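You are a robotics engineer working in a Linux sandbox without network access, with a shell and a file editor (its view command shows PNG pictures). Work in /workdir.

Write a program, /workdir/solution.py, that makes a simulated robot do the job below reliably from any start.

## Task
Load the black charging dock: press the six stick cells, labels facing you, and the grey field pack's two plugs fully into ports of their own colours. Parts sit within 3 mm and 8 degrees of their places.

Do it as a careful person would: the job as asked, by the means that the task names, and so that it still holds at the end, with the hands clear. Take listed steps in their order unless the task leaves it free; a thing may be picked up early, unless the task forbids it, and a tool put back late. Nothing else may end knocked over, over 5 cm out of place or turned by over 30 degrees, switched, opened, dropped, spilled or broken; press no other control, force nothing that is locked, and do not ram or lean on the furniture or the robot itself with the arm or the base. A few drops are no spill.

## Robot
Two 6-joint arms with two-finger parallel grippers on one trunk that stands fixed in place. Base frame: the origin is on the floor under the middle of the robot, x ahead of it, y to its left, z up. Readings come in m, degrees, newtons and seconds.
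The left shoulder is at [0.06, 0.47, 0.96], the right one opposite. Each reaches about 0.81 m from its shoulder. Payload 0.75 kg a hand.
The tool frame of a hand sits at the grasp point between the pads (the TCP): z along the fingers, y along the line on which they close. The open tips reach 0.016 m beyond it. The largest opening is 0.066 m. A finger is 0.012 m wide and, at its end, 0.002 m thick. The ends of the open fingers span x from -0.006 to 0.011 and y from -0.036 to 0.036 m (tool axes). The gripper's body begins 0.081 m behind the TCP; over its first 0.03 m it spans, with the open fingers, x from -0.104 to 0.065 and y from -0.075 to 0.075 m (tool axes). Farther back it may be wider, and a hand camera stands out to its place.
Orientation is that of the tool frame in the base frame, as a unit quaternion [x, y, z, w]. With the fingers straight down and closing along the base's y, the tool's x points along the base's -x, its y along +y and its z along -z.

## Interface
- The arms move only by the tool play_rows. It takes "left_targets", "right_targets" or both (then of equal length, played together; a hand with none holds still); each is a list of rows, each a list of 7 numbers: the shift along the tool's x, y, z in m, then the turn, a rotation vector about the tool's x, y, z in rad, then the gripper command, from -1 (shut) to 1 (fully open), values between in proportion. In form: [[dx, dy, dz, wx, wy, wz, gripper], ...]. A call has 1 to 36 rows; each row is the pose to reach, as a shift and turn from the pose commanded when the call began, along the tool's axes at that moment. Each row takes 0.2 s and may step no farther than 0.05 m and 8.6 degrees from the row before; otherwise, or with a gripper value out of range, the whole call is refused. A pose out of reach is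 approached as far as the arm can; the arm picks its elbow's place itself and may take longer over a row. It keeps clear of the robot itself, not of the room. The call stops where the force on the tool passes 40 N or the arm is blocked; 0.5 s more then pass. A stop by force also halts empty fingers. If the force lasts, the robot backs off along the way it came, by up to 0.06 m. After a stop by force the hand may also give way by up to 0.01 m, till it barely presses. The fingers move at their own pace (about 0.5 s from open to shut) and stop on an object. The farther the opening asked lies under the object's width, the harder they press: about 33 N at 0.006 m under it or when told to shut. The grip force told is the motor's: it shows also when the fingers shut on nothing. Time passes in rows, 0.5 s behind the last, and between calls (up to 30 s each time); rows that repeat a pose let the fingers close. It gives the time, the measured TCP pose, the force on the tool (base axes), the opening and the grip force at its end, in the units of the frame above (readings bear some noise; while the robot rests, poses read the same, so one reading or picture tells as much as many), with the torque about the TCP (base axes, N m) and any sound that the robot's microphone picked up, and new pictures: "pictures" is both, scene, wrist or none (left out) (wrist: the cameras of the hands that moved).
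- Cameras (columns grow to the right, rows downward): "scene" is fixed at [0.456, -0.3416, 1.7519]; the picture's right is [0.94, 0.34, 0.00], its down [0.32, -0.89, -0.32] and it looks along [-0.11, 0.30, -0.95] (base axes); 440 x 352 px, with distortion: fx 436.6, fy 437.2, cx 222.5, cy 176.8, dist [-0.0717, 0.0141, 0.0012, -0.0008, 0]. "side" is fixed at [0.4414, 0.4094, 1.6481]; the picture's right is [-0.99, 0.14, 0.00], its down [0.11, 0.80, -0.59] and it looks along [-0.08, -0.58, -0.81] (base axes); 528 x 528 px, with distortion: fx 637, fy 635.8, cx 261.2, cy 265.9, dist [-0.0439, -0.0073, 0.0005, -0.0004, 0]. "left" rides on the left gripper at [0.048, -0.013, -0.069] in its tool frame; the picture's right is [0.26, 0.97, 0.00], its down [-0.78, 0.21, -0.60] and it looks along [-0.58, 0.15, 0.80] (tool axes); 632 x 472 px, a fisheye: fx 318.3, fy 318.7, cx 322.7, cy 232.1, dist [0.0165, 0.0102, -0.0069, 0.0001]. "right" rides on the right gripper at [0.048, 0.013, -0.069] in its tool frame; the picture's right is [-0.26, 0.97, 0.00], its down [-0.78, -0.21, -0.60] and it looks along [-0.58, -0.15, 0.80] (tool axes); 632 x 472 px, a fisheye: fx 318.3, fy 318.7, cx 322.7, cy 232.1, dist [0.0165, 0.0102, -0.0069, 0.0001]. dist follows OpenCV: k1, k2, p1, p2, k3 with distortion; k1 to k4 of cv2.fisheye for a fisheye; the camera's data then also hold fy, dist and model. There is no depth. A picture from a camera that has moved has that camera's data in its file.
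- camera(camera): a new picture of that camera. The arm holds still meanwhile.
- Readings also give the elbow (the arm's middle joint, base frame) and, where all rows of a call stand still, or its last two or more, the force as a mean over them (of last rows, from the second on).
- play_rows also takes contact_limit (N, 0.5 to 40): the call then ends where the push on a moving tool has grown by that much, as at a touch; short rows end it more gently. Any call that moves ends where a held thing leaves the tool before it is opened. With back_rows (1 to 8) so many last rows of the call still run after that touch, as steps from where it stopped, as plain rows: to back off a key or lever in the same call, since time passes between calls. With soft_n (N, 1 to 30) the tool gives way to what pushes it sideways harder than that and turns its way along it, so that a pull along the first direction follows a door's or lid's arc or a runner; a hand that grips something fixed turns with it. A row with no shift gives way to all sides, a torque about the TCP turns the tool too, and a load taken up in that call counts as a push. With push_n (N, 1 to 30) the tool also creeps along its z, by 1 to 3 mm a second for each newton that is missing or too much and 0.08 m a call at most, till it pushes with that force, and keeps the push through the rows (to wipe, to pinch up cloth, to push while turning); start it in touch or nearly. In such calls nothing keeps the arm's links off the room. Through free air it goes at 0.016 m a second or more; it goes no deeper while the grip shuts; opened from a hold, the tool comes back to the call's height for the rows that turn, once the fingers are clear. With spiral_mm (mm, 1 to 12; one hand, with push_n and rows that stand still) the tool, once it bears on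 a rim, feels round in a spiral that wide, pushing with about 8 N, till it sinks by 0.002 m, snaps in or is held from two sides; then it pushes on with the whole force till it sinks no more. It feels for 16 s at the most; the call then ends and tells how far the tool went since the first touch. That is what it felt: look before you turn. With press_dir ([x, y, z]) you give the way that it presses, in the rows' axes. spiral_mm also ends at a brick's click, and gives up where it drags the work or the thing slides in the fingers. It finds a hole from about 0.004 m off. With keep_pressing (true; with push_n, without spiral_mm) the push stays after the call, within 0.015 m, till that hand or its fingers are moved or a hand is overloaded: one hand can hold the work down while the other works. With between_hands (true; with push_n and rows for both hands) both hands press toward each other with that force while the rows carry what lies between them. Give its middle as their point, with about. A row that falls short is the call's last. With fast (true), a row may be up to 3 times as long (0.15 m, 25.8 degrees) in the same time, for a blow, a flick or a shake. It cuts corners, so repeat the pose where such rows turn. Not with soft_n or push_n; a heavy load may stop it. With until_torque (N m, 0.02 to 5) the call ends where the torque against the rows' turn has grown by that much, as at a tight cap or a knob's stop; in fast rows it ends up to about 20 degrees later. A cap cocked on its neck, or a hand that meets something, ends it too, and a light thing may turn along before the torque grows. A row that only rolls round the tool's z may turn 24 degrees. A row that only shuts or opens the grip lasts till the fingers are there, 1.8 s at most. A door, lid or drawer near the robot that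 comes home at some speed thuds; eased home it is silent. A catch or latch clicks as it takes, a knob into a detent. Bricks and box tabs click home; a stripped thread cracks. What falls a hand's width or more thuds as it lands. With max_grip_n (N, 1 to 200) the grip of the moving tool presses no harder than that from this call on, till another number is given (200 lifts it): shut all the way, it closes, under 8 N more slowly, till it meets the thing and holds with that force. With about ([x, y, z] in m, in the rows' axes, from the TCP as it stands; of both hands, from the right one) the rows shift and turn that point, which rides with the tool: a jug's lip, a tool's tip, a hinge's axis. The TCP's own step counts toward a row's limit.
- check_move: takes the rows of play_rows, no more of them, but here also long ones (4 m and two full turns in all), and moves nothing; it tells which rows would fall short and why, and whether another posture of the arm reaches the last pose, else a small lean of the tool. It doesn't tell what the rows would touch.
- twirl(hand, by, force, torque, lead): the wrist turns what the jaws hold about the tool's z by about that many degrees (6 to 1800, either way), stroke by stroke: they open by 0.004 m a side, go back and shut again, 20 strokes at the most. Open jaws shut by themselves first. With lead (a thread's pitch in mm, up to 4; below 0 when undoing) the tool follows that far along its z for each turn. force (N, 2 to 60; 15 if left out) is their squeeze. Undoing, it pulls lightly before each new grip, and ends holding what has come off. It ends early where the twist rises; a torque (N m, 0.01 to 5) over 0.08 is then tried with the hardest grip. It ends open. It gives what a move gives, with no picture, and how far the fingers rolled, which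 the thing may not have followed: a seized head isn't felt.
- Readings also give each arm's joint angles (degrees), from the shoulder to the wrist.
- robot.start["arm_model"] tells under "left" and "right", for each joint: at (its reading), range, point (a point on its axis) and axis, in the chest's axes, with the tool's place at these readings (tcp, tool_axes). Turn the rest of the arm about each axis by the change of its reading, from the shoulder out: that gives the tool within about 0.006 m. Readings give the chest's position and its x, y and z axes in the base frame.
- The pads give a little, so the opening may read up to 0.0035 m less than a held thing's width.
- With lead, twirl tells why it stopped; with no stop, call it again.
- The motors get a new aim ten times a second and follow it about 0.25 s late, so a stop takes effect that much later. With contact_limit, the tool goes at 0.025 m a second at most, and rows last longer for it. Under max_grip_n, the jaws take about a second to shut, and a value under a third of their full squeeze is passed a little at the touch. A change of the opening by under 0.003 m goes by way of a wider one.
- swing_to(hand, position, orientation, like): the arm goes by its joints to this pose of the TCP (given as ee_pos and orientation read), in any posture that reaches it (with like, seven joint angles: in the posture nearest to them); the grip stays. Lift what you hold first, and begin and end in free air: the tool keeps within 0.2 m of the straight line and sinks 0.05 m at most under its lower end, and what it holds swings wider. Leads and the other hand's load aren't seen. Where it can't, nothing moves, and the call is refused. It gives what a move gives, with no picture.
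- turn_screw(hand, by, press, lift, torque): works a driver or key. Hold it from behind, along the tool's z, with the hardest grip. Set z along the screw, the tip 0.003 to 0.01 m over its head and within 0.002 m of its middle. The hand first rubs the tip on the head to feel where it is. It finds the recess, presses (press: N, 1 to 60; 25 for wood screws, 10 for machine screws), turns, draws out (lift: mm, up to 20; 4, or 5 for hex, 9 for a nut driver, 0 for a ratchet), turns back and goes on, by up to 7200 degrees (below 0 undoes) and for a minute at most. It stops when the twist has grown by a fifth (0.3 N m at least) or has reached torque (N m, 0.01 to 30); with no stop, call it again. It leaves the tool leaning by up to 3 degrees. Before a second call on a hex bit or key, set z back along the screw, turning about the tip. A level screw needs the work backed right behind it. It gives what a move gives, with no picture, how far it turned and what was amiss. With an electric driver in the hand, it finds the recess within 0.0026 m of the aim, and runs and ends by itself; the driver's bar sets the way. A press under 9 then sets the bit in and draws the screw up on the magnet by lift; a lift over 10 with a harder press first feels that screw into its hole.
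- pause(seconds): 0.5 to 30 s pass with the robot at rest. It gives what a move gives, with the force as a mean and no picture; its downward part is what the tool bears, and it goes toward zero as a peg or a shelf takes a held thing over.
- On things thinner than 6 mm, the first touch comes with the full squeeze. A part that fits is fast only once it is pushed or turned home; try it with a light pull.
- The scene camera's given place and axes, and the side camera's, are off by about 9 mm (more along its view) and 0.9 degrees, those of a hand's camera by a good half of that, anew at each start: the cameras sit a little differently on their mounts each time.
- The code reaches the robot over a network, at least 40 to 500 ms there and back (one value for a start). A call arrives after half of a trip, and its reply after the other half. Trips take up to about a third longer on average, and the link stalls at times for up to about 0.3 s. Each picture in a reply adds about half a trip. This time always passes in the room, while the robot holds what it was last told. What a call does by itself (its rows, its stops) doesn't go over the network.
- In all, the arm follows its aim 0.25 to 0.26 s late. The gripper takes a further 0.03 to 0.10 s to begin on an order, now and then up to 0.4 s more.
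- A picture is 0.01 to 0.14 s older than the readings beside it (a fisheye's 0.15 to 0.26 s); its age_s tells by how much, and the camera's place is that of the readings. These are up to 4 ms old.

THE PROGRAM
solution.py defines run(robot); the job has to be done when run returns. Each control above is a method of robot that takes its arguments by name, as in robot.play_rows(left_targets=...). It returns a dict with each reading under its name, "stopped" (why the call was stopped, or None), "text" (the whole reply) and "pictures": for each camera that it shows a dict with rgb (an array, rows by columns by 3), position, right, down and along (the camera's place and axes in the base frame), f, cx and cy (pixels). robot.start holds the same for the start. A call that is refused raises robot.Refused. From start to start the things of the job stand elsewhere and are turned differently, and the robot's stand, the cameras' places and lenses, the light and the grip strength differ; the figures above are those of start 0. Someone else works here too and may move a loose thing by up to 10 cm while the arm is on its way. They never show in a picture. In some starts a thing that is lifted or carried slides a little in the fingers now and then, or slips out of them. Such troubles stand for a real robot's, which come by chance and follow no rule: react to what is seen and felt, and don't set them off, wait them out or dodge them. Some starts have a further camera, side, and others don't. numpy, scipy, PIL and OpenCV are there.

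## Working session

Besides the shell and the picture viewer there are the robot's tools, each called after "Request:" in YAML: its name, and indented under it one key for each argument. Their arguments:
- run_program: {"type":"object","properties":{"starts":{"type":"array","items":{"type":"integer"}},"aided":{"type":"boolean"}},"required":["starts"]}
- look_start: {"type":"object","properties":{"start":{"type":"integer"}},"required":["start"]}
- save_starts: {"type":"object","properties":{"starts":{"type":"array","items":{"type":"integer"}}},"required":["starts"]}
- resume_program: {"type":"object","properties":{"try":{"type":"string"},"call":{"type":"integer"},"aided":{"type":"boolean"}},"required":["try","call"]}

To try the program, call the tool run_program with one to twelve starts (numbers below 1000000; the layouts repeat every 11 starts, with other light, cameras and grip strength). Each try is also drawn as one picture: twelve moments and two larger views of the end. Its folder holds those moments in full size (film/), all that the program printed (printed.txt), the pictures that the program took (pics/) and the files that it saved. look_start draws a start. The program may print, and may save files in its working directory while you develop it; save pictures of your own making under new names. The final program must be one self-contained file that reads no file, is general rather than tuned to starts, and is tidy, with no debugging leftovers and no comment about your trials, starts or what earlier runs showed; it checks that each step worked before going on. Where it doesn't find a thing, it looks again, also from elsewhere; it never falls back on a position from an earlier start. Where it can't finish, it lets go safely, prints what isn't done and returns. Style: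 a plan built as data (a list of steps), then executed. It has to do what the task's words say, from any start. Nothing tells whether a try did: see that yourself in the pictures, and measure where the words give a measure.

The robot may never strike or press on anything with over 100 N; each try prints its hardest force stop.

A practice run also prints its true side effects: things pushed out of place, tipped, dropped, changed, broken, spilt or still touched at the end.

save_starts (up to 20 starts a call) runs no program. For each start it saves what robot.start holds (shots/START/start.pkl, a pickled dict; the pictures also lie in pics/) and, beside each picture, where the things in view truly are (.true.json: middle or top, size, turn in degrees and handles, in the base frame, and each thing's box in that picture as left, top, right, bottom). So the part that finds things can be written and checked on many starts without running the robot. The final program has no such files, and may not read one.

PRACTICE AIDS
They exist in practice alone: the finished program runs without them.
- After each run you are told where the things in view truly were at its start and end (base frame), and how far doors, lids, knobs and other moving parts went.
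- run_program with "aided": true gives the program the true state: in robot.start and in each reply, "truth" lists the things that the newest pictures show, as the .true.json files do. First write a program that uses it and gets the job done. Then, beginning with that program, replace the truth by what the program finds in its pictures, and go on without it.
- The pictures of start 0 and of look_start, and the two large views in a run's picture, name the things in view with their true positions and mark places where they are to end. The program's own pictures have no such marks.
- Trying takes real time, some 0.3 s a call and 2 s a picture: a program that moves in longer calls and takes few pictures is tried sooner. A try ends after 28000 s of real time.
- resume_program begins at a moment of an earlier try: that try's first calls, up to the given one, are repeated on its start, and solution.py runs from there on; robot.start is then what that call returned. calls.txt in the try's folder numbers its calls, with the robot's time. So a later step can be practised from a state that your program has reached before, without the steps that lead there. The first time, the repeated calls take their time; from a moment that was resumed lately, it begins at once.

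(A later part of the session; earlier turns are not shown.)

```bash
cd /workdir && cat src/s5*.py src/s6*.py
```

```text
# ---------------------------------------------------------------- survey

BENCH_REGION = (500, -50, 870), (250, 400)      # middle and half size of where the dock is sought
SURVEY_SIGHTS = [((-50, 90, 0), 0, 15, 290), ((-90, 170, 20), -10, 40, 240),
                 ((-100, 60, 20), 35, 45, 220), ((-100, 110, 20), -35, 45, 220)]


def find_dock(bench):
    """Seek the dock with the room's cameras, then with the hands' cameras."""
    def views():
        for camera in bench.robot.start['pictures']:
            if camera not in ('left', 'right'):
                yield View(bench.robot.camera(camera=camera)['pictures'][camera])
        for hand, y in itertools.product(bench.hands, (200, 50)):
            side = np.sign(hand.linkage.shoulder[1])
            hand.go([hand.linkage.joints(shift(400, side * y, 1150) @ tilted(0, 10))])
            yield View(bench.robot.camera(camera=hand.name)['pictures'][hand.name])
            bench.park(hand)

    bench.calibration.state[Calibration.BENCH] = *BENCH_REGION[0], 0
    for hand in bench.hands:
        hand.go([hand.raised(hand.q, 260)])
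        bench.park(hand)
    for view in views():
        score, place = find(view, dock_probes(), *BENCH_REGION, [0])
        if score > 0.6:
            bench.calibration.state[Calibration.BENCH] = place
            return
    raise Setback('the dock was not found')


def find_rack(bench, views):
    finds = [find(view.without([DOCK]), rack_probes(), (-100, 0, 0), (180, 250), [0], 2.0) for view in views]
    score, place = max(finds, key=lambda found: found[0])
    if score > 0.6:
        bench.calibration.state[Calibration.RACK], bench.rack_found = place, True


def survey(bench, hand):
    """Look at the bench from several sides to calibrate a hand."""
    views = []
    for target, heading, lean, distance in SURVEY_SIGHTS:
        _, pose = bench.viewpoint(hand, np.array(target), heading, lean, distance)
        if pose is not None:
            bench.travel(hand, pose)
            views.append(hand.picture())
    print('fingers', bench.fit_fingers(hand, views), bench.calibration.state[Calibration.MOUNT[hand.name]])
    locked = []
    for view in views:
        hand.cover_fingers(view)
        if bench.lock(hand, view):
            locked.append(view)
    if not bench.rack_found:
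        find_rack(bench, locked)
        for view in locked:
            bench.lock(hand, view)
    bench.views += locked


def chroma(colours, colour):
    return colours @ HUE[colour] / (colours[..., 3] + 12)


def read_ports(bench):
    """List the dock's cell ports by the colours of their pads."""
    for i in range(6):
        points = grid((-5.5, 5.5), i * PORT_PITCH + np.arange(-6, 7, 3), [DECK])
        colours = np.vstack([sample(view.image, view.project(points)[view.shows(view.project(points))])
                             for view in bench.views])
        colour = max(HUE, key=lambda name: np.median(chroma(colours, name)))
        bench.sites.append(Site(f'the {colour} port {i + 1}', 'dock', (0, i * PORT_PITCH, DECK - 6.4), (colour,), (0,), 6.4, 6.4))


def read_cell(bench, views, seat):
    """The colour and turn of a cell at a seat, and how clearly they beat the next best."""
    blinds = [block((-6, -6, 0), (6, 6, 68)).moved(bench.rack() @ shift(0, i * SLOT_PITCH, SLOT_FLOOR)) for i in range(6)]
    blinds = [box for box in blinds + bench.boxes() if box.distance(carry(seat, [(0, 0, 40)]))[0] > 5]
    scores, total = dict.fromkeys(itertools.product(HUE, (0, 90, 180, 270)), 0.0), 1.0
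    for view in views:
        eye = view.pose[:3, 3]
        across = unit(np.cross(seat[:3, 3] - eye, Z))
        points = seat[:3, 3] + grid(np.arange(-7, 7.1), np.arange(22, 67, 2)) @ np.array([across, Z])
        free = view.shows(view.project(points))
        for box in blinds:
            free &= np.isinf(box.entry(eye, points)) if box.high[2] > 60 else box.entry(eye, points) > 1
        if free.sum() < 60:
            continue
        points, weight = points[free], min(1.0, (150 / np.linalg.norm(eye - seat[:3, 3])) ** 2)
        colours = sample(view.image, view.project(points))
        total += weight * len(points)
        for colour, turn in scores:
            pose = seat @ spin(Z, turn)
            share = CELL.grown(-0.3).moved(pose).entry(eye, points)
            x, y, z = carry(inverse(pose), eye + np.minimum(share, 2)[:, None] * (points - eye)).T
            plain = np.isfinite(share) & ~((x < -2.9) & (np.abs(y) < 4.5) & (z > 29.6) & (z < 61.5))
            strength = chroma(colours, colour)
            middle = max(0.55 * np.percentile(strength, 90), 0.25)
            scores[colour, turn] += weight * np.clip(3 * (strength[plain] / middle - 1), -1, 1).sum()
    (colour, turn), second = sorted(scores, key=scores.get, reverse=True)[:2]
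    print('    cell', colour, turn, round(scores[colour, turn] / total, 3), second, round(scores[second] / total, 3), int(total))
    return colour, turn, (scores[colour, turn] - scores[second]) / total


def read_rack(bench):
    """List the cells in the rack, taking closer looks where a label is in doubt."""
    for i in range(6):
        place = (0, i * SLOT_PITCH, SLOT_FLOOR)
        for heading in (40, -40, 0, None):
            seat = bench.rack() @ shift(*place)
            colour, turn, margin = read_cell(bench, bench.views, seat)
            if margin > 0.035 or heading is None:
                break
            view = glance(bench, carry(seat, (0, 0, 45)), heading, 50, 150)
            bench.views += [view] if view and view.locked else []
        site = Site(f'slot {i + 1}', 'rack', place, tuple(HUE), (turn % 180, turn % 180 + 180), DECK - SLOT_FLOOR, DECK - SLOT_FLOOR - 7)
        cell = Part(colour, bench.seat(site, turn), site, turn)
        _, share = bench.refit(cell, bench.views, cell.pose, (0.01, 0.01, 0.03, 0.4, 0.4, 0.4))
        print('    present', round(share, 2))
        if share > 0.4:
            bench.sites.append(site)
            bench.cells.append(cell)
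    for colour in HUE:
        missing = sum(site.takes == (colour,) for site in bench.sites) - sum(cell.kind == colour for cell in bench.cells)
        bench.cells += [Part(colour) for _ in range(missing)]
        for cell in bench.cells[len(bench.cells) - missing:]:
            cell.lose(bench.rack() @ shift(0, 80, 0))


def glance(bench, target, heading, lean, distance):
    """Look at a point with the free hand that can best do so; None if neither can."""
    offers = [(*bench.viewpoint(hand, target, heading, lean, distance), hand) for hand in bench.hands if not hand.part]
    _, pose, hand = min(offers, key=lambda offer: offer[0] + 0.7 * (offer[2] is not bench.busy))
    if pose is None:
        return None
    if hand.opening < hand.WIDEST:
        hand.go([hand.raised(hand.q, 130)])
        hand.opening = hand.WIDEST
    bench.travel(hand, pose)
    return bench.look(hand)


# ---------------------------------------------------------------- finding loose things

SEARCH_SIGHTS = [(0, 20, 280), (-70, 40, 250), (60, 40, 250), (-20, 50, 280)]     # heading, lean, distance
LEADS = {'yellow': (1.7, -LIGHT, 'dark'), 'white': (0.95, HUE['red'], 'rosy')}     # radius, tone, tint
FIRST_SOUGHT = (-130, 220, 0)
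SEARCH_OFFSETS = [(0, 0, 10), (-80, -20, 10), (80, 20, 10), (0, 130, 10), (0, -130, 10)]


def find_pack(bench, views):
    """Fit the field pack where it last lay, or else seek it by its dark label with yellow print."""
    known = [] if bench.pack is None else [np.r_[bench.pack[:3, 3], np.radians(heading_of(bench.pack))]]
    sought = (find(view, pack_probes(), (-20, 300, 0), (150, 150), [0], 3.0, range(0, 180, 4))[1] for view in views)
    targets = [Target(view, pack_edges(), lambda x, view=view: inverse(view.pose) @ level(*x)) for view in views]
    for place in itertools.chain(known, sought):
        result = track(targets, place, np.diag([4, 4, 0.7, 0.06]))
        print('    pack', place, result.state, agreement(result))
        if agreement(result) > 0.55:
            bench.pack = level(*result.state)
            return


def lead_ends(hull):
    """The ends of a thin cloud of points, and the ways along it from there."""
    ways = np.array([hull[near].mean(0) for near in cKDTree(hull).query_ball_point(hull, 9)]) - hull
    ends = best_apart(np.linalg.norm(ways, axis=1), hull, 6, 12)
    return np.array([hull[ends], ways[ends]])


class Hunt:
    """The search for a loose part in a few views, first by its tints and then by its edges."""

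    def __init__(self, bench, part, views):
        self.bench, self.part, self.views, self.boxes = bench, part, views, bench.boxes(but=part)
        self.pivot = part.probes[0][2][0]
        known = [SOCKET.grown(1.5), block((-9, -10, DECK), (9, 190, DECK + 0.1))]
        known += [other.box.grown(1).moved(other.pose) for other in bench.standing() if other is not part]
        known += [] if bench.pack is None else [block((-17, -40, 26), (17, 40, 28)).moved(bench.pack)]
        self.layers = [(view.without(known), tints(view.image)) for view in views]
        for view, maps in self.layers:
            maps['white'] *= 1 - np.float32(0.7) * view.without(self.boxes).mask

    def unblocked(self, points):
        return [np.min([box.entry(view.pose[:3, 3], points) for box in self.boxes], 0) > 1 for view in self.views]

    def share(self, points, tint, weights):
        """A tint at points, as a mean over the views that show them."""
        total = count = 0
        for (view, maps), weight in zip(self.layers, weights):
            pixels = view.project(points)
            shown = view.shows(pixels) * weight
            total, count = total + shown * sample(maps[tint], pixels), count + shown
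        return total / np.maximum(count, 2.3)

    def rate(self, noses, axes):
        """How well the tints fit the part with its nose and axis so, up to 1; it must rest on something."""
        length, probes = self.part.box.high[2], self.part.probes
        weights = self.unblocked(noses + axes * length * 0.7)
        score = sum(weight * self.share(noses + z * axes, tint, weights) for tint, weight, zs in probes for z in zs)
        air = np.array([[end[:, 2], np.min([box.distance(end) for box in self.boxes], 0)]
                        for end in (noses + axes * z for z in (3, length / 2, length - 3))])
        return (score / sum(weight * len(zs) for _, weight, zs in probes if weight > 0)
                - (air[1:, 1].min(0) < 1) - np.clip((air.min((0, 1)) - 9) / 25, 0, 0.3))

    def guesses(self, middle, reach):
        """The likeliest poses in a region, all but their roll."""
        tint, chance = self.part.probes[0][0], np.random.default_rng(0)
        seeds = grid(*[span(c - reach, c + reach, 1.7) for c in middle[:2]], span(-20, 52, 1.7))
        seeds = np.vstack([some[self.share(some, tint, [1] * len(self.views)) > 0.3] for some in np.array_split(seeds, 20)])
        seeds = seeds[np.min([zone.distance(seeds) for zone in self.bench.UNSEEN], 0) > 40]
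        shares = self.share(seeds, tint, self.unblocked(seeds))
        top = np.clip(np.sort(shares)[-10:].min(initial=1), 0.5, 0.9)
        hulls = [seeds[shares > least * top] for least in (0.85, 0.69) if (shares > least * top).sum() > 3]
        if not hulls:
            return []
        seeds, axes, play = hulls[-1], 0 * hulls[-1] + 0.5 * Z, 1.2
        if self.pivot > self.part.box.high[2]:
            (seeds, axes), play = np.concatenate([lead_ends(hull) for hull in hulls], 1), 0.2
        picks = chance.integers(len(seeds), size=min(40000, 200 * len(seeds)))
        seeds, axes = seeds[picks], unit(axes[picks] + chance.normal(size=(len(picks), 3)))
        for scatter, count in ((1, 24), (0.5, 16), (0, 5)):
            scores = self.rate(seeds - self.pivot * axes, axes)
            kept = best_apart(scores, np.c_[seeds, 8 * axes], 5, count)
            seeds, axes = (np.repeat(rows[kept], 300 if scatter else 1, 0) for rows in (seeds, axes))
            seeds = seeds + chance.normal(0, play * scatter, seeds.shape)
            axes = unit(axes + chance.normal(0, 0.12 * scatter, axes.shape))
        print('    axes', scores[kept], seeds[0], axes[0])
        return [frame(Rotation.align_vectors([axis], [Z])[0].as_matrix(), seed - self.pivot * axis)
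                for score, seed, axis in zip(scores[kept], seeds, axes) if score > max(0.2, scores.max() - 0.25)]

    def fits(self, guess, rolls, spread, count):
        """The part fitted from several rolls: quality and pose, the best first."""
        found = []
        for roll in rolls:
            pose, share = self.bench.refit(self.part, self.views, guess @ spin(Z, roll), spread, count, self.pivot)
            found.append(((2 * share + self.rate(pose[None, :3, 3], pose[None, :3, 2])[0]) / 3, pose))
        return sorted(found, key=lambda fitted: -fitted[0])

    def best(self, middle, reach, hints=()):
        """The best fit's quality, by how much it beats the part rolled half round, and its pose."""
        if not self.views:
            return 0, 0, None
        found = [self.fits(guess, range(0, 180, 45), (0.17, 0.17, 0.2, 1.0, 1.0, 1.3), 2)[0] for guess in self.guesses(middle, reach)]
        found += [self.fits(hint, (0,), (0.17, 0.17, 0.2, 2.5, 2.5, 1.3), 3)[0] for hint in hints]
        print('    fit', [round(float(f[0]), 2) for f in found])
        if not found:
            return 0, 0, None
        _, pose = max(found, key=lambda fitted: fitted[0])
        (quality, pose), (rival, _) = self.fits(pose, (0, 180), (0.06, 0.06, 0.1, 0.7, 0.7, 0.7), 2)
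        return quality, quality - rival, pose


def trace_lead(bench, plug, views):
    """Follow a plug's lead from its top, keeping the curves that look most like a cord in the views."""
    radius, tone, tint = LEADS[plug.kind]
    maps = [tints(view.image)[tint] for view in views]
    boxes, chance = bench.boxes(but=plug), np.random.default_rng(0)
    curves, ways, scores = carry(plug.pose, [[(0, 0, plug.box.high[2] + 1)]]), plug.pose[None, :3, 2], np.zeros(1)
    best = 0, curves[0]
    for _ in range(55):
        picks = chance.integers(len(curves), size=3000)
        turned = unit(ways[picks] + chance.normal(0, 0.2, (len(picks), 3)))
        points = curves[picks, -1] + 3.5 * turned
        gains = -0.1 - 0.5 * ((turned - ways[picks]) ** 2).sum(1) - (np.abs(points[:, 2] - 32) > 48)
        for view, shade in zip(views, maps):
            pixels, eye = view.project(points), view.pose[:3, 3]
            across = view.project(points + radius * unit(np.cross(turned, points - eye))) - pixels
            colours = sample(view.image, pixels + np.multiply.outer((0, -1, 1), across + 1.8 * unit(across)))
            ridges = (colours[0] - colours[1:]) @ tone / (colours[1:, :, 3].max(0) + 25)
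            clear = view.shows(pixels) & (np.min([box.entry(eye, points) for box in boxes[:4]], 0) > 1)
            gains += clear * (np.clip(ridges.min(0), 0, 0.3) + 0.2 * sample(shade, pixels) - 0.27) * 3 / len(views)
        kept = best_apart(scores[picks] + gains, np.c_[points, 3 * turned], 0.9, 70)
        curves = np.concatenate([curves[picks[kept]], points[kept, None]], 1)
        ways, scores = turned[kept], (scores[picks] + gains)[kept]
        best = max(best, (scores[0], curves[0]), key=lambda found: found[0])
    return np.vstack([best[1], (best[1][1:] + best[1][:-1]) / 2])


def glances(bench, target, sights):
    views = [glance(bench, target, *sight) for sight in sights]
    return [view for view in views if view]


def study(bench, part, pose):
    """Look closely at a part from its corners and from above; True once its pose is clear."""
    middle, views, hints = np.minimum(carry(pose, (0, 0, part.box.high[2] / 2)), (np.inf, np.inf, 55)), [], [pose]
    upright = lean_of(pose) < 60
    headings = sorted((heading_of(pose) * upright + np.arange(45, 400, 90) + 180) % 360 - 180, key=lambda h: abs(h + 25))
    part.site, part.pose = None, pose
    for sights in ([(h, 45, 160) for h in sorted(headings[:3])] + [(0, 12, 190)],
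                   [(headings[0] + h, 40, 165) for h in (-35, 35)],
                   [(headings[1] + h, 58, 175) for h in (-30, 25)]):
        views += glances(bench, middle, sights)
        if part in bench.plugs:
            find_pack(bench, views)
        quality, margin, pose = Hunt(bench, part, views).best(middle, 25 + part.box.high[2] / 2, hints)
        print('    study', part.name, round(quality, 2), round(margin, 2), None if pose is None else (pose[:3, 3], round(lean_of(pose)), round(heading_of(pose))))
        if quality < 0.3 or quality > 0.62 and (margin > 0.05 or part.kind == 'white'):
            break
        hints = [hints[0], pose]
    if quality < 0.52:
        part.lose(part.pose)
        return False
    part.pose = pose
    for site, turn in bench.free_spots(part):
        off = untwist(inverse(bench.seat(site, turn)) @ pose)
        if np.linalg.norm(off[3:5]) < 2.5 and off[5] < sitting_height(site) and np.linalg.norm(off[:3]) < 0.25:
            part.site, part.turn = site, turn
    if part in bench.plugs:
        part.leads = {plug: trace_lead(bench, plug, views) for plug in bench.plugs if plug.pose is not None}
        DEV.setdefault('leads', []).append((len(DEV['views']), part.kind, pose, list(part.leads.values())))
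    return True


def sitting_height(site):
    """How far over its seat a part may be and still count as sitting in a site."""
    return site.catch - 2.5 if site.on == 'rack' else 1.8


def seek(bench, part):
    """Find a loose part, first about where it was last seen and then farther off."""
    last_seen = part.last_seen
    if last_seen is not None and study(bench, part, last_seen):
        return
    for middle in (FIRST_SOUGHT if last_seen is None else last_seen[:3, 3] * (1, 1, 0)) + np.array(SEARCH_OFFSETS):
        views = glances(bench, middle, SEARCH_SIGHTS)
        if part in bench.plugs:
            find_pack(bench, views)
        quality, _, pose = Hunt(bench, part, views).best(middle, 170)
        print('    seek', part.name, round(quality, 2), None if pose is None else pose[:3, 3])
        if quality > 0.42 and study(bench, part, pose):
            return
    part.last_seen = last_seen
    print(f'The {part.name} was not found.')
```

```bash
cd /workdir && cat src/s7*.py src/s8*.py
```

```text
# ---------------------------------------------------------------- planning the moves

# tool is the tool's pose in the part's frame, pad the point of the tool that meets the part's axis,
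# and gap how much wider than the part the fingers come.
Grasp = namedtuple('Grasp', 'tool pad side width cost gap', defaults=(10,))
Move = namedtuple('Move', 'part hand grasp site turn')
BACK_OFF = 30           # a hand comes and goes along its fingers from so far
EFFORT = {'dock': 1, 'rack': 1.8, 'table': 4}
LEAVING_GAP = 4         # how much wider than a part the fingers leave it


def grasps(part):
    for (height, depth, tilts, cost), side in itertools.product(part.pinches, (0, 90, 180, 270)):
        pad, width = np.array([3.2, 0, depth]), 2 * part.box.high[0 if side % 180 else 1]
        for tilt in tilts:
            yield Grasp(shift(0, 0, height) @ tilted(side, tilt) @ shift(*-pad), pad, side, width,
                        cost + ((tilt - 42) / 40) ** 2 + 0.15 * (side != 0))


class Planner:
    """Finds the cheapest moves that bring parts to their ports, by way of the rack or the table where needed."""

    def __init__(self, bench, wanted):
        self.bench, self.wanted, self.parts = bench, wanted, bench.standing()
        shapes = {part.kind: part for part in wanted}
        sites = bench.sites + TABLE_SITES * any(part.site is None for part in wanted)
        self.spots = [(site, turn, bench.seat(site, turn), shapes[kind].box) for site in sites
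                      for kind in sorted(set(site.takes) & set(shapes))[:1] for turn in site.turns]
        self.goals = range(len(self.spots))
        self.start = tuple(range(len(self.spots), len(self.spots) + len(self.parts)))
        self.spots += [(part.site, part.turn, part.pose, part.box) for part in self.parts]
        self.fixed = bench.boxes()[:-len(self.parts)] + bench.ground()
        self.grasps = {kind: list(grasps(part)) for kind, part in shapes.items()}
        self.room, self.stance, self.offers, self.to_go = map(
            functools.lru_cache(None), (self.room, self.stance, self.offers, self.to_go))

    def room(self, kind, spot, index, opening):
        """The cost of a grasp's nearness to fixed things, and of a part at each other spot."""
        grasp, (site, _, pose, body) = self.grasps[kind][index], self.spots[spot]
        tool, points = pose @ grasp.tool, hand_points(round(grasp.width + opening))
        points = np.vstack([carry(tool @ shift(0, 0, -back), points) for back in (0, BACK_OFF / 2, BACK_OFF)])
        if site and site.on == 'table':
            points = np.vstack([points, carry(pose, body.skin(5))])
        fixed = gaps(points, self.fixed, 10).min()
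        if fixed < (1.5 if site else 0.3):
            return np.inf, None
        boxes = [box.moved(place) for _, _, place, box in self.spots]
        eye, axis = carry(tool, EYE), carry(pose, np.outer((0.12, 0.3, 0.48), Z) * body.high[2])
        hiding = np.array([np.mean(box.grown(3).entry(eye, axis) < 1) for box in boxes])
        others = gaps(points, boxes, 8)
        costs = np.where(others < 1, np.inf, 0.008 * (8 - others) ** 2 + hiding * (2.5 if opening == LEAVING_GAP else 0.6))
        costs[[i == spot or site is not None and other[0] == site for i, other in enumerate(self.spots)]] = 0
        return 0.05 * max(0, 8 - fixed) + self.risk(spot, tool, grasp.width + opening), costs

    def risk(self, spot, tool, width):
        """The cost of a grasp like one that has failed, and of meeting leads, which would push their plugs away."""
        if spot in self.goals:
            return 0
        part = self.parts[spot - len(self.goals)]
        cost = sum(2.5 * np.exp(-(np.linalg.norm(untwist(inverse(failed) @ tool)[:3]) / 0.45) ** 2) for failed in part.failures)
        way = [tool @ shift(0, 0, -back) for back in span(0, BACK_OFF, 10)]
        way += [shift(0, 0, up) @ way[-1] for up in span(12, 72, 12)]
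        for plug, lead in part.leads.items():
            near, _ = hand_tree(round(width)).query(np.vstack([carry(inverse(pose), lead) for pose in way]), distance_upper_bound=6)
            cost += (4 if plug is part else 1.5) * np.log1p(np.clip(1 - near / 6, 0, 1).sum() / 2)
        return cost

    def stance(self, kind, spot, index, hand):
        """The cost of an arm's strain at a grasp."""
        tool = self.spots[spot][2] @ self.grasps[kind][index].tool
        slack = min(hand.slack(pose) for pose in (tool, tool @ shift(0, 0, -BACK_OFF), shift(0, 0, 30) @ tool))
        return np.inf if slack < 9 else (max(0, 28 - slack) / 20) ** 2

    def offers(self, kind, source, goal):
        """The ways to move a part between two spots: cost, cost per occupied spot, hand and grasp."""
        found, site, origin = [], self.spots[goal][0], self.spots[source][0]
        loose = origin is None or origin.on == 'table'
        if kind not in site.takes or site == origin or origin and site.on == 'table':
            return found
        for hand, (index, grasp) in itertools.product(self.bench.hands, enumerate(self.grasps[kind])):
            cost = EFFORT[site.on] + grasp.cost + self.stance(kind, source, index, hand) + self.stance(kind, goal, index, hand)
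            for gap in (10,) if kind in HUE or source in self.goals else (10, 24):
                if cost < np.inf and (loose or grasp.pad[2] < 12) and self.room(kind, source, index, gap)[0] < np.inf:
                    (take, near_source), (leave, near_goal) = self.room(kind, source, index, gap), self.room(kind, goal, index, LEAVING_GAP)
                    if leave < np.inf:
                        found.append((cost + take + leave + 0.02 * (gap - 10), near_source + near_goal, hand, grasp._replace(gap=gap)))
        return found
        for hand, (index, grasp) in itertools.product(self.bench.hands, enumerate(self.grasps[kind])):
            cost = EFFORT[site.on] + grasp.cost + self.stance(kind, source, index, hand) + self.stance(kind, goal, index, hand)
            if cost < np.inf and (loose or grasp.pad[2] < 12) and self.room(kind, source, index, grasp.gap)[0] < np.inf:
                take, near_source = self.room(kind, source, index, grasp.gap)
                leave, near_goal = self.room(kind, goal, index, LEAVING_GAP)
                if leave < np.inf:
                    found.append((cost + take + leave, near_source + near_goal, hand, grasp))
        return found

    def to_go(self, kind, spot, moves=4):
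        """The least cost of docking a part from a spot if no other part were in the way."""
        site = self.spots[spot][0]
        if site and site.on == 'dock':
            return 0
        return min((offer[0] + self.to_go(kind, goal, moves - 1) for goal in self.goals if moves
                    for offer in self.offers(kind, spot, goal)), default=np.inf)

    def solve(self):
        """The moves that dock the most of the wanted parts."""
        movable = [i for i, part in enumerate(self.parts)
                   if part in self.wanted and 0 < self.to_go(part.kind, self.start[i]) < np.inf]
        order, closed, best = itertools.count(), set(), (np.inf, [])
        queue = [(0, next(order), 0, self.start, [])]
        while queue and len(closed) < 3000 and best[0]:
            _, _, cost, state, moves = heapq.heappop(queue)
            layout = frozenset(zip((part.kind for part in self.parts), state))
            if layout in closed:
                continue
            closed.add(layout)
            open_parts = [i for i in movable if self.to_go(self.parts[i].kind, state[i])]
            best = min(best, (len(open_parts), moves), key=lambda found: found[0])
            taken = {self.spots[spot][0] for spot in state}
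            for i, goal in itertools.product(open_parts, self.goals):
                part, (site, turn, _, _), rest = self.parts[i], self.spots[goal], list(state[:i] + state[i + 1:])
                ways = [(price + near[rest].sum(), hand, grasp)
                        for price, near, hand, grasp in (self.offers(part.kind, state[i], goal) if site not in taken else [])]
                price, hand, grasp = min(ways, key=lambda way: way[0], default=(np.inf, None, None))
                after = (*state[:i], goal, *state[i + 1:])
                price += cost + 0.05 * bool(moves and moves[-1].hand is not hand) + 0.3 * (part.kind == 'yellow' and len(open_parts) > 1)
                promise = price + 1.3 * sum(self.to_go(self.parts[k].kind, after[k]) for k in movable) if hand else np.inf
                if promise < np.inf:
                    heapq.heappush(queue, (promise, next(order), price, after, moves + [Move(part, hand, grasp, site, turn)]))
        print('plan', len(closed), round(cost, 2))
        return best[1]


# ---------------------------------------------------------------- taking and inserting

SHOULDER = np.radians([0, 1, 0, 0, 0, 0])


def confirm(bench, part, hand):
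    """See whether a part is still about where it was, and refine its pose."""
    view = bench.look(hand)
    spreads = [(0.02, 0.02, 0.04, 0.6, 0.6, 1.0)] if part.site and part.kind in HUE else [(0.06, 0.06, 0.08, 1.5, 1.5, 0.7)]
    for spread, least in zip(spreads + [(0.1, 0.1, 0.15, 4, 4, 2)], (0.42, 0.62)):
        pose, share = bench.refit(part, [view], part.pose, spread)
        print('    confirm', round(share, 2), untwist(inverse(part.pose) @ pose))
        if share > least:
            part.pose = pose
            return True
    return False


def check_load(bench, hand):
    """See that the hand still holds its part; True if it has not slid since the last look."""
    before = hand.part.grasp
    if not bench.look(hand).holds:
        raise Setback(f'the {hand.part.name} is not seen in the hand')
    return np.linalg.norm((hand.part.grasp - before)[:3, 3]) < 2.5


def take(bench, part, hand, grasp):
    """Grasp a part and lift it clear."""
    def give_up(reason):
        hand.grip(grasp.width + grasp.gap)
        hand.glide([hand.tool() @ shift(0, 0, -BACK_OFF / 2), shift(0, 0, 40) @ hand.tool() @ shift(0, 0, -BACK_OFF)])
        part.lose(part.pose)
        raise Setback(reason)

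    hand.opening = grasp.width + grasp.gap
    bench.travel(hand, part.pose @ grasp.tool @ shift(0, 0, -BACK_OFF))
    for back in (12, 0):
        if (back or part in bench.plugs or not part.site) and not confirm(bench, part, hand):
            give_up(f'the {part.name} is not where it was')
        tool = part.pose @ grasp.tool
        if hand.slack(tool) < 4 or bench.clearance(hand, tool, hand.opening, but=part) < -2:
            give_up(f'the {part.name} has moved out of reach')
        hand.glide([shift(0, 0, 2) @ tool @ shift(0, 0, -back)])
    for allowed in (3, 3.5, 4.5):
        hand.play([hand.aim + SHOULDER * np.degrees(hand.steer(grasp.pad, carry(tool, grasp.pad), 2))] * 2)
        print('    grasp error', untwist(inverse(tool) @ hand.tool())[3:])
        if np.linalg.norm((hand.tool() - tool)[:3, 3]) < allowed:
            break
        hand.glide([shift(0, 0, 7) @ tool, shift(0, 0, 3) @ tool])
    else:
        give_up(f'the hand did not get to the {part.name}')
    hand.grip(0)
    print('    width', hand.width)
    if not grasp.width - 3 < hand.width < grasp.width + 1:
        give_up(f'the fingers missed the {part.name}')
    rise = 15 + (part.site.clear if part.site else 15)
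    hand.part, hand.pad, part.site = part, grasp.pad, None
    part.grasp = inverse(hand.tool() @ hand.mount()) @ part.pose
    hand.glide([shift(0, 0, rise) @ hand.tool()])
    check_load(bench, hand)


def can_insert(bench, hand, seat):
    """Whether the hand has reach and room at a seat, holding its part as it does."""
    tool = hand.carrying_to(seat)
    return all(hand.slack(pose) > 4 and bench.clearance(hand, pose, hand.width + 2) > -1.5
               for pose in (tool, shift(0, 0, 30) @ tool))


def hover(bench, hand, site, turn):
    """Hold the part's nose just over a site's hole, starting anew whenever it slides in the fingers."""
    for _ in range(5):
        seat = bench.seat(site, turn)
        if not can_insert(bench, hand, seat):
            break
        over = hand.carrying_to(seat @ shift(0, 0, site.clear + 20))
        if np.linalg.norm((over - hand.tool())[:3, 3]) > 30 or np.abs(hand.joints(over) - hand.q).max() > 0.15 or not hand.in_step:
            bench.travel(hand, over)
            if not check_load(bench, hand):
                continue
        mouth = hand.joints(hand.carrying_to(seat @ shift(0, 0, site.catch)))
        floor = hand.tool(mouth)[2, 3] - site.catch + site.clear
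        hand.go([hand.raised(hand.q, floor + 14)] + [hand.raised(mouth, floor + 14)] * 2 + [hand.raised(mouth, floor + 3.5)], 5.0)
        if check_load(bench, hand):
            return bench.seat(site, turn)
    raise Setback(f'the {hand.part.name} lies badly in the hand')


def feel_for_hole(hand, site, seat, start):
    """Set the nose lightly on the rim, start mm ahead of the hole, and wag it back, then forward, until it is in."""
    nose, mouth = hand.nose(), carry(seat, (0, 0, site.catch))
    sideways = unit(hand.tool()[:3, 1] * (1, 1, 0))
    axes = np.array([np.cross(sideways, Z), sideways, Z])
    way = np.degrees(hand.steer(nose, mouth + start * axes[0]))
    hand.play([hand.aim + SHOULDER * (way + 0.3)] * 3, 1.5)
    slopes, strains = hand.levers(nose)
    supple = np.diag([1, 0, 1, 1, 1, 1]) @ strains          # the shoulder sticks too much for fine moves
    steps, strains = supple @ np.linalg.inv(slopes @ supple) @ axes[:2].T, strains @ axes.T
    rest, origin = hand.aim, axes[:2] @ (carry(hand.tool(), nose) - mouth)
    sweep = iter(start + np.r_[np.arange(0, -2.6, -0.5), np.arange(-2.6, 3.3, 0.45)])
    pull, drags, push, rim, goal = 0, {1: 0.7, -1: -0.7}, 1.0, -np.inf, None
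    for side in itertools.cycle((1, -1)):
        x, y, z = axes @ (carry(hand.tool(), nose) - mouth)
        print('    feel', np.array([x, y, z]), np.degrees(hand.q - hand.aim), goal, round(pull, 1), round(drags[-side], 1), push)
        rim = max(rim, z)
        if hand.heard or z < np.clip(rim, 0.5, 1.0) - 2:
            return True
        if z < np.clip(rim, -0.5, 0.6) - 0.55:
            push, pull, drags[side], goal = push + 1, 0, 0.6 * side, (x, y + 0.5 * side)
        else:
            if goal:
                pull = np.clip(pull + 0.3 * (goal[0] - x), -3, 3)
                drags[-side] = np.clip(drags[-side] + 0.35 * (goal[1] - y), -3.5, 3.5)
            goal = next(sweep, None), 0.9 * side
        if goal[0] is None or abs(x - start) > 5 or abs(y) > 4 or z > 4 or push > 7 or not hand.in_step:
            return False
        strain = strains @ (pull, drags[side], -push)
        aim = rest + steps @ (goal - origin) + strain
        aim[1] = hand.q[1] + strain[1]
        hand.play([aim] * 2)


def press(hand, site, seat):
    """Push the held part straight down until it snaps in, or sits in the rack; its height over the seat."""
    lowest, hardest = (0.8, 6) if site.on == 'rack' else (-1.5, 17)
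    entry, (_, strains) = carry(inverse(seat), hand.load()[:3, 3]), hand.levers(hand.nose())
    for force in itertools.count(2):
        place = carry(inverse(seat), hand.load()[:3, 3])
        print('    press', place, np.degrees(hand.q - hand.aim), force - 1)
        if hand.heard or place[2] < lowest or force > hardest or np.linalg.norm((place - entry)[:2]) > 3 or not hand.in_step:
            return place[2]
        upright = hand.joints(hand.carrying_to(seat @ shift(*entry[:2], place[2])))
        hand.play([upright - hand.SAG + hand.DRAG * (0, 1, 0, 0, 0, 0) - strains @ Z * force])


def let_go(hand, pose):
    """Ease the push, stand the held part upright, open the fingers and draw back."""
    part = hand.part
    hand.play([hand.q - hand.SAG + 0.8 * SHOULDER] * 2)
    pinch = carry(inverse(hand.mount() @ part.grasp), hand.pad)
    hand.steer(hand.pad, carry(pose, pinch), 2)
    hand.grip(hand.width + LEAVING_GAP + 0.5)
    hand.part, part.grasp, part.pose = None, None, pose
    hand.glide([hand.tool() @ shift(0, 0, -BACK_OFF)])


def check_seat(bench, part, site, turn, views, height):
    """See that a part sits in a site; it was left at about this height over the seat."""
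    seat = bench.seat(site, turn)
    fits = [bench.refit(part, views, seat @ shift(0, 0, z), (0.04, 0.04, 0.04, 0.4, 0.4, 1.2), pivot=4)
            for z in span(0, max(height, 3), 3)]
    part.pose, share = max(fits, key=lambda found: found[1])
    print('    seated', part.name, site.name, round(share, 2), untwist(inverse(seat) @ part.pose)[3:], round(lean_of(part.pose), 1))
    if share < 0.4 or (part.pose - seat)[2, 3] > sitting_height(site):
        part.lose(seat)
        raise Setback(f'the {part.name} does not sit in {site.name}')
    part.site, part.turn = site, turn


def insert(bench, hand, site, turn):
    """Carry the held part to a site, press it home, let go and see that it sits there."""
    part = hand.part
    for start in (-0.6, -1.6, 0, -2.2, 0.6):
        seat, hand.heard = hover(bench, hand, site, turn), False
        if feel_for_hole(hand, site, seat, start - 0.6 * (part in bench.plugs)):
            height = press(hand, site, seat)
            if hand.heard or height < sitting_height(site):
                let_go(hand, seat @ shift(0, 0, max(height, 0) * (site.on == 'rack')))
                return check_seat(bench, part, site, turn, [bench.look(hand)], height)
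        hand.glide([shift(0, 0, 8) @ hand.carrying_to(seat @ shift(0, 0, site.clear))])
    raise Setback(f'the {part.name} found no way into {site.name}')


def let_fall(hand):
    hand.grip(hand.width + LEAVING_GAP + 2)
    hand.part.lose(hand.load())
    hand.part = None
    hand.glide([hand.tool() @ shift(0, 0, -15)])
    hand.go([hand.raised(hand.q, 130)])


def lay_down(bench, hand, pose):
    """Bring the tool down to a pose just over the table and let go there."""
    bench.travel(hand, shift(0, 0, 30) @ pose)
    hand.glide([pose])
    let_fall(hand)


def resting_place(bench, hand):
    """A tool pose that holds its part just over a free piece of the table."""
    body = hand.part.box.moved(hand.mount() @ hand.part.grasp).skin(10)
    near = hand.load()[:2, 3] if hand.part in bench.plugs else (-185, 80)
    places = sorted(grid((-185, -90, -70), range(-60, 331, 30)), key=lambda place: np.linalg.norm(place - near))
    for place, tilt, heading in itertools.product(places, (10, 30), (0, -45, 45, -90, 90)):
        pose = tilted(heading, tilt)
        points = carry(pose, np.vstack([body, hand_points(round(hand.width))]))
        pose[:3, 3] = *place - carry(pose, body).mean(0)[:2], 3 - points[:, 2].min()
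        if hand.slack(pose) > 10 and gaps(points + pose[:3, 3], bench.boxes() + bench.UNSEEN).min() > 15:
            return pose
    return hand.tool()


def free_hand(bench, hand):
    """After a setback, bring a held part to any site that it can still reach, or else put it down."""
    if hand.part and hand.width > 3.5:
        spots = [spot for spot in bench.free_spots(hand.part) if can_insert(bench, hand, bench.seat(*spot))]
        for spot in spots[:1] + spots[1:][-1:]:
            try:
                if hand.part and hand.width > 3.5:
                    insert(bench, hand, *spot)
            except Setback as setback:
                print(f'Setback: {setback}.')
    if hand.part and hand.width > 3.5:
        lay_down(bench, hand, resting_place(bench, hand))
    elif hand.part:
        let_fall(hand)


def make_move(bench, move):
    """Carry out a move; True if the parts now stand as the plan expects."""
    DEV['tag'] = move.site.name; checkpoint(bench, move); print('== ', move.part.name, move.site.name, 'call', DEV['n'])
    tool = move.part.pose @ move.grasp.tool
    try:
        take(bench, move.part, move.hand, move.grasp)
        if move.site.on == 'table':
            lay_down(bench, move.hand, move.hand.carrying_to(bench.seat(move.site, move.turn)))
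        else:
            insert(bench, move.hand, move.site, move.turn)
    except Setback as setback:
        print(f'Setback: {setback}.')
        move.part.failures.append(tool)
        free_hand(bench, move.hand)
        return False
    return move.site.on != 'table' and move.part in bench.cells


def load(bench, parts):
    """Dock these parts, looking and planning anew after each setback and each move of a lead."""
    for _ in range(18):
        for part in parts:
            if part in bench.plugs and part.pose is not None and not part.docked():
                study(bench, part, part.pose)
            if part.pose is None:
                seek(bench, part)
        wanted = [part for part in parts if part.pose is not None and not part.docked()]
        moves = Planner(bench, wanted).solve() if wanted else []
        for move in moves:
            t = move.grasp.tool
            print('MOVE', move.part.name, move.hand.name, 'side', move.grasp.side, 'tilt', round(180 - lean_of(t)), move.grasp.pad[2], move.site.name, move.turn)
        if not moves:
            return
        for move in moves:
            if not make_move(bench, move):
                break
```

```bash
cd /workdir && cat src/s9*.py; cat dev/x5.py dev/hooks.py mk.sh dev/ck.py dev/q2.py dev/q3.py dev/pl.sh dev/tk.py dev/tr.py
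```

```text
# ---------------------------------------------------------------- the job

def calibrate(bench):
    for hand in bench.hands:
        survey(bench, hand)
    if not bench.rack_found:
        raise Setback('the rack was not found')


def inspect(bench, parts):
    """Look at docked parts from the front; one that does not sit in its port counts as loose again."""
    parts, views = [part for part in parts if part.docked()], []
    for part in sorted(parts, key=lambda part: part.site.place[1]):
        middle = carry(part.pose, (0, 0, 15))
        if not views or middle[1] > seen + 30:
            seen = middle[1] + 20
            views = glances(bench, middle + 20 * Y, [(-15, 55, 170), (15, 55, 170)])
        try:
            check_seat(bench, part, part.site, part.turn, views, 6)
        except Setback as setback:
            print(f'Setback: {setback}.')


def dock(bench, parts):
    """Dock parts until a look at them shows that all are home."""
    for _ in range(3):
        load(bench, parts)
        inspect(bench, parts)
        if all(part.docked() for part in parts):
            return


def dock_cells(bench):
    dock(bench, bench.cells)


def dock_plugs(bench):
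    dock(bench, bench.plugs)


def clear_hands(bench):
    for hand in sorted(bench.hands, key=lambda hand: hand is not bench.busy):
        free_hand(bench, hand)
        bench.park(hand)


PLAN = [('find the dock', find_dock),
        ('calibrate the hands', calibrate),
        ('read the ports', read_ports),
        ('read the rack', read_rack),
        ('dock the cells', dock_cells),
        ('dock the plugs', dock_plugs),
        ('make sure of the cells', dock_cells),
        ('clear the hands', clear_hands)]


def attempt(bench, name, step):
    """Run a step, once more after a setback; False if it fails both times."""
    for _ in range(2):
        try:
            step(bench)
            return True
        except (Setback, bench.robot.Refused) as setback:
            print(f'Could not {name}: {setback}.')
    return False


def run(robot):
    bench = Bench(robot)
    for name, step in PLAN:
        if not attempt(bench, name, step):
            attempt(bench, *PLAN[-1])
            break
    open_parts = [part.name for part in bench.cells + bench.plugs if not part.docked()]
    open_parts += ['cells'] * (not bench.cells)
    print('Not docked: ' + ', '.join(open_parts) + '.' if open_parts else 'All cells and plugs are docked.')


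_full_run = run
def run(robot):
    if 'arm_model' in robot.start and robot.start['time_s'] < 1:
        return _full_run(robot)
    bench, move = restore(robot)
    if move.part in bench.cells:
        make_move(bench, move)
        dock_cells(bench)
    dock_plugs(bench)
    clear_hands(bench)
    print('open:', [p.name for p in bench.cells + bench.plugs if not p.docked()])


# ================= development hooks (not part of the final program)
import pickle, time as _time
np.set_printoptions(precision=2, suppress=True, linewidth=200)
DEV = dict(views=[], moves=[], n=0, tag='')
import builtins as _b
_LOG = []
def print(*a, **k):
    line = ' '.join(str(x) for x in a); _LOG.append(line)
    if line[:1] not in ' =' and not line.startswith(('MOVE', 'plan', 'fingers', '[')): _b.print(line)
def _pack(view):
    return dict(png=cv2.imencode('.png', view.image[..., :3].astype(np.uint8))[1], lens=view.lens, pose=view.pose.copy(),
                mask=cv2.imencode('.png', view.mask)[1], q=getattr(view, 'q', None))
_lock = Bench.lock
def _lock_hook(self, hand, view):
    ok = _lock(self, hand, view)
    r = view.result
    e = dict(_pack(view), tag=DEV['tag'], hand=hand.name, ok=ok, call=getattr(view, 'call', -1), width=hand.width, mount=hand.mount(), state=self.calibration.state.copy(),
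             items=[(t.edges.astype(np.float32), t.place(r.state)) for t in view.targets], aim=hand.aim.copy(), rack=self.rack())
    s = ''
    if hasattr(view, 'load'):
        e['load'] = view.load[0].astype(np.float32), view.load[1]
        s = f' load {view.load[2].hits}/{view.load[2].sought} {np.degrees(view.load[2].state[:3])}{view.load[2].state[3:]} at {untwist(view.pose @ view.load[1])[3:]}'
    print(f'  [v{len(DEV["views"])} c{e["call"]}] {hand.name} lock {ok} {r.hits.sum()}/{r.sought.sum()} {np.degrees(r.state[:3])}{r.state[3:6]}' + s)
    DEV['views'].append(e)
    return ok
Bench.lock = _lock_hook
_picture = Hand.picture
def _picture_hook(self):
    v = _picture(self); v.call = DEV['n']; return v
Hand.picture = _picture_hook
_play = Hand.play
def _play_hook(self, aims, pace=28.0, **o):
    q0, a0 = self.q.copy(), self.aim.copy()
    ok = _play(self, aims, pace, **o)
    DEV['moves'].append(dict(hand=self.name, q0=q0, aim0=a0, q=self.q.copy(), aim=self.aim.copy(), way=self.way.copy(), tag=DEV['tag'], ok=ok, n=DEV['n'], in_step=self.in_step))
    return ok
Hand.play = _play_hook
class _Robot:
    def __init__(s, robot): s._r = robot
    def __getattr__(s, k):
        a = getattr(s._r, k)
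        if not callable(a) or k == 'Refused': return a
        def call(**kw):
            DEV['n'] += 1
            r = a(**kw)
            extra = [l for l in r['text'].split('\n') if not l.startswith(('time_s', 'left', 'right', 'chest', 'taken', 'truth', 'pictures', 'stops so far'))] if k != 'camera' else []
            if r.get('stopped') or extra: print(f'  !! c{DEV["n"]} {k}', r.get('stopped'), [x[:200] for x in extra])
            if r.get('truth'): DEV['truth'] = r['truth']; DEV.setdefault('truths', []).append((DEV['n'], r['truth']))
            return r
        return call
_run = run
def run(robot):
    t = _time.process_time()
    try:
        _run(_Robot(robot))
    finally:
        print('calls', DEV['n'], 'views', len(DEV['views']), 'cpu', round(_time.process_time() - t))
        pickle.dump(DEV, open('log.pkl', 'wb')); open('dev.txt', 'w').write('\n'.join(_LOG) + '\n')
_CK = []
def checkpoint(bench, move):
    import io
    mine = {id(v): k for k, v in globals().items() if isinstance(v, type) and v.__module__ == Bench.__module__}
    class P(pickle.Pickler):
        def persistent_id(self, o):
            if isinstance(o, _Robot): return 'robot'
            if isinstance(o, View): return 'none'
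            if isinstance(o, np.ndarray) and o.size > 100000: return 'none'
            if isinstance(o, type) and id(o) in mine: return 'cls:' + mine[id(o)]
            return None
    last, bench.last = getattr(bench, 'last', None), None
    f = io.BytesIO(); P(f).dump((bench, move)); bench.last = last
    _CK.append(dict(n=DEV['n'], data=f.getvalue(), ee=np.array([h.linkage.pose(h.q)[:3, 3] for h in bench.hands]), time=bench.hands[0].reply['time_s']))
    pickle.dump(_CK, open('ck2.pkl', 'wb'))
def load_checkpoint(d, robot):
    import io
    class U(pickle.Unpickler):
        def persistent_load(self, k):
            return robot if k == 'robot' else None if k == 'none' else globals()[k[4:]]
    bench, move = U(io.BytesIO(d['data'])).load()
    bench.views = []
    for part in bench.cells + bench.plugs:
        part.edges, part.box, part.pinches, part.probes = SHAPES[part.kind]
        part.leads = part.leads or {}; part.failures = [f for f in part.failures if isinstance(f, np.ndarray)]
        if part.last_seen is not None and part.last_seen.ndim == 1: part.last_seen = None
    new = {s.name: s for s in PLUG_SITES}; bench.sites = [new.get(s.name, s) for s in bench.sites]
    for p in bench.plugs: p.site = p.site and new[p.site.name]
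    move = move._replace(site=new.get(move.site.name, move.site))
    return bench, move
def restore(robot):
    import glob
    ee = np.array([robot.start[n + '_ee_pos'] for n in ('right', 'left')]) * 1000
    best = None
    for f in sorted(glob.glob('/workdir/runs/*/ck2.pkl')):
        for d in pickle.load(open(f, 'rb')):
            miss = np.abs(d['ee'] - ee).sum()
            if best is None or miss < best[0] - 1e-6: best = miss, f, d
    print('restored', round(best[0], 2), best[1], best[2]['n']); DEV['n'] = best[2]['n']
    return load_checkpoint(best[2], robot)
#!/bin/sh
# mk.sh [experiment file] : development build
cd /workdir; cat src/s*.py $1 dev/hooks.py > solution.py; python3 -c "import solution"
"""helpers to load a checkpoint offline: ck(run, call) -> bench, move"""
exec(open('/workdir/dev/sv.py').read().split("\nif __name__")[0])
import io,time
def cks(r): return pickle.load(open(glob.glob(f'/workdir/runs/{r}*/ck2.pkl')[0],'rb'))
def ck(r,n):
    d=[d for d in cks(r) if d['n']==n][0]
    class U(pickle.Unpickler):
        def persistent_load(self,k): return None if k in('robot','none') else globals()[k[4:]]
    b,m=U(io.BytesIO(d['data'])).load(); b.views=[]
    for p in b.cells+b.plugs: p.edges,p.box,p.pinches,p.probes=SHAPES[p.kind]; p.leads=p.leads or {}
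    new={s.name:s for s in PLUG_SITES}; b.sites=[new.get(s.name,s) for s in b.sites]
    for p in b.plugs: p.site=p.site and new[p.site.name]; p.failures=[f for f in p.failures if isinstance(f,np.ndarray)]
    return b,m
def show(ms): print('  ',[f"{m.part.kind[0]} {m.hand.name[0]} s{m.grasp.side} t{round(180-lean_of(m.grasp.tool))} d{m.grasp.pad[2]:.0f} g{getattr(m.grasp,'gap',0)}>{m.site.name[4:15]},{m.turn}" for m in ms])
exec(open('/workdir/dev/ck.py').read())
for r,n in (('012_start1',298),('012_start1',339),('012_start2',355),('012_start2',400),('012_start0',308),('012_start8',274)):
    b,m=ck(r,n); W=[p for p in b.plugs if not p.docked()]; t=time.time(); ms=Planner(b,W).solve(); print(r,n,round(time.time()-t,1)); show(ms)
    if ms:
        m=ms[0]; h=m.hand; tool=m.part.pose@m.grasp.tool; h.q=h.joints(shift(0,0,30)@tool); h.part=m.part; h.width=h.opening=m.grasp.width
        m.part.grasp=inverse(tool@h.mount())@m.part.pose
        over=h.carrying_to(b.seat(m.site,m.turn)@shift(0,0,m.site.clear+20)); t=time.time()
        path=b.route(h,(h.q,h.joints(over))); ex=carry(b.pack,[(0,67,14),(0,-67,14)]); ex=ex[ex[:,0].argmin()]
        P=np.array([h.tool(q)[:3,3] for q in path]); print('   route',len(path),round(time.time()-t,1),P[0],P[len(P)//2],P[-1],'reach',np.linalg.norm(P-ex,axis=1).max().round(), 'J2', np.degrees(path[:,1]).round(1)[::3])
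exec(open('/workdir/dev/ck.py').read())
def near(lead, poses, widths):
    pts=np.vstack([carry(inverse(p), lead) for p in poses])
    return np.min([hand_tree(round(w)).query(pts, distance_upper_bound=8)[0] for w in widths],0).reshape(len(poses),-1).min(0)
def arcs(lead):
    n=len(lead)//2+1; return np.r_[np.arange(n)*3.5, np.arange(n-1)*3.5+1.75]
def risks(part, g, back):
    tool=part.pose@g.tool; way=[tool@shift(0,0,-b) for b in span(0,back,12)]; way+=[shift(0,0,u)@way[-1] for u in span(12,72,12)]
    lift=[shift(0,0,u)@tool for u in span(0,60,10)]; out=[0,0,0,0]
    for p,lead in part.leads.items():
        d=near(lead,way,[g.width+g.gap]); s=arcs(lead)
        if p is part:
            out[0]=(np.clip(1-d/5,0,1)*np.exp(-s/90)).sum(); out[1]=(np.clip(1-near(lead,[tool],span(g.width,g.width+g.gap,6))/3,0,1)*np.exp(-s/90)*(s>10)).sum()
        else:
            out[2]=np.clip(1-d/5,0,1).sum(); out[3]=np.clip(1-near(lead,lift,[0,g.width,g.width+g.gap])/5,0,1).sum()
    return np.array(out)
if __name__=='__main__':
  for f in sorted(glob.glob('/workdir/runs/01[24]*/ck2.pkl')):
    r=f.split('/')[3]; log=open(f.replace('ck2.pkl','dev.txt')).read().split('\n== '); k=0
    for d in cks(r):
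        b,m=ck(r,d['n'])
        if m.part.kind in HUE or not m.part.leads: continue
        k+=1
        if k>5: break
        seg=[s for s in log if s.split('\n')[0].endswith('call %d'%d['n'])][0]; sb=[l[9:50] for l in seg.split('\n') if l.startswith('Setback')]
        print(r,d['n'],m.part.kind[0],'slot' if m.part.site else '    ',f's{m.grasp.side} t{round(180-lean_of(m.grasp.tool))} d{m.grasp.pad[2]:.0f} g{m.grasp.gap}',risks(m.part,m.grasp,30).round(1),risks(m.part,m.grasp,75).round(1),sb[:1])
#!/bin/sh
# plug part of the log
awk '/pack/{f=1} f' runs/$1/dev.txt | grep -v "feel\|press\|axes\|  pack\| fit \[" | sed -E 's/ +/ /g; s/\[ /[/g' | grep -v "lock True [0-9/]* \[[^]]*\]\[[^]]*\]$" | sed -E 's/lock (True|False) ([0-9/]*) \[[^]]*\]\[[^]]*\]/\1/' | grep -v "seated .* cell" | cut -c1-170
"""tk.py RUN call... : the confirm views after these checkpoints"""
exec(open('/workdir/dev/sv.py').read().split("\nif __name__")[0])
ims=[];lab=[]
for a in sys.argv[1:]:
    r,c,*k=a.split(':'); D=loadrun(r); idx=[i for i,e in enumerate(D['views']) if e['call']>int(c)][:int(k[0]) if k else 2]
    for i in idx:
        v=unpack(D['views'][i]); im=v.image[...,:3][20:400,110:530].astype(np.uint8)[...,::1].copy(); ims.append(cv2.resize(im,None,fx=1.3,fy=1.3,interpolation=cv2.INTER_CUBIC)); lab.append(f"{r} {i} c{D['views'][i]['call']}")
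ims=[i[...,::-1].copy() for i in ims]
mont(ims,3,'/workdir/v/a.png',lab)
"""tr.py RUN name... : truth changes over time"""
import pickle,sys,glob,numpy as np
D=pickle.load(open(glob.glob(f'/workdir/runs/{sys.argv[1]}*/log.pkl')[0],'rb')); last={}
for n,t in D['truths']:
    for o in t:
        if o['name'] in sys.argv[2:]:
            v=np.r_[np.array(o['centre'])*1000,o.get('yaw',0),o.get('tilt',0)]
            if o['name'] not in last or np.abs(v-last[o['name']]).max()>2.5: print(n,o['name'],v.round()); last[o['name']]=v
```

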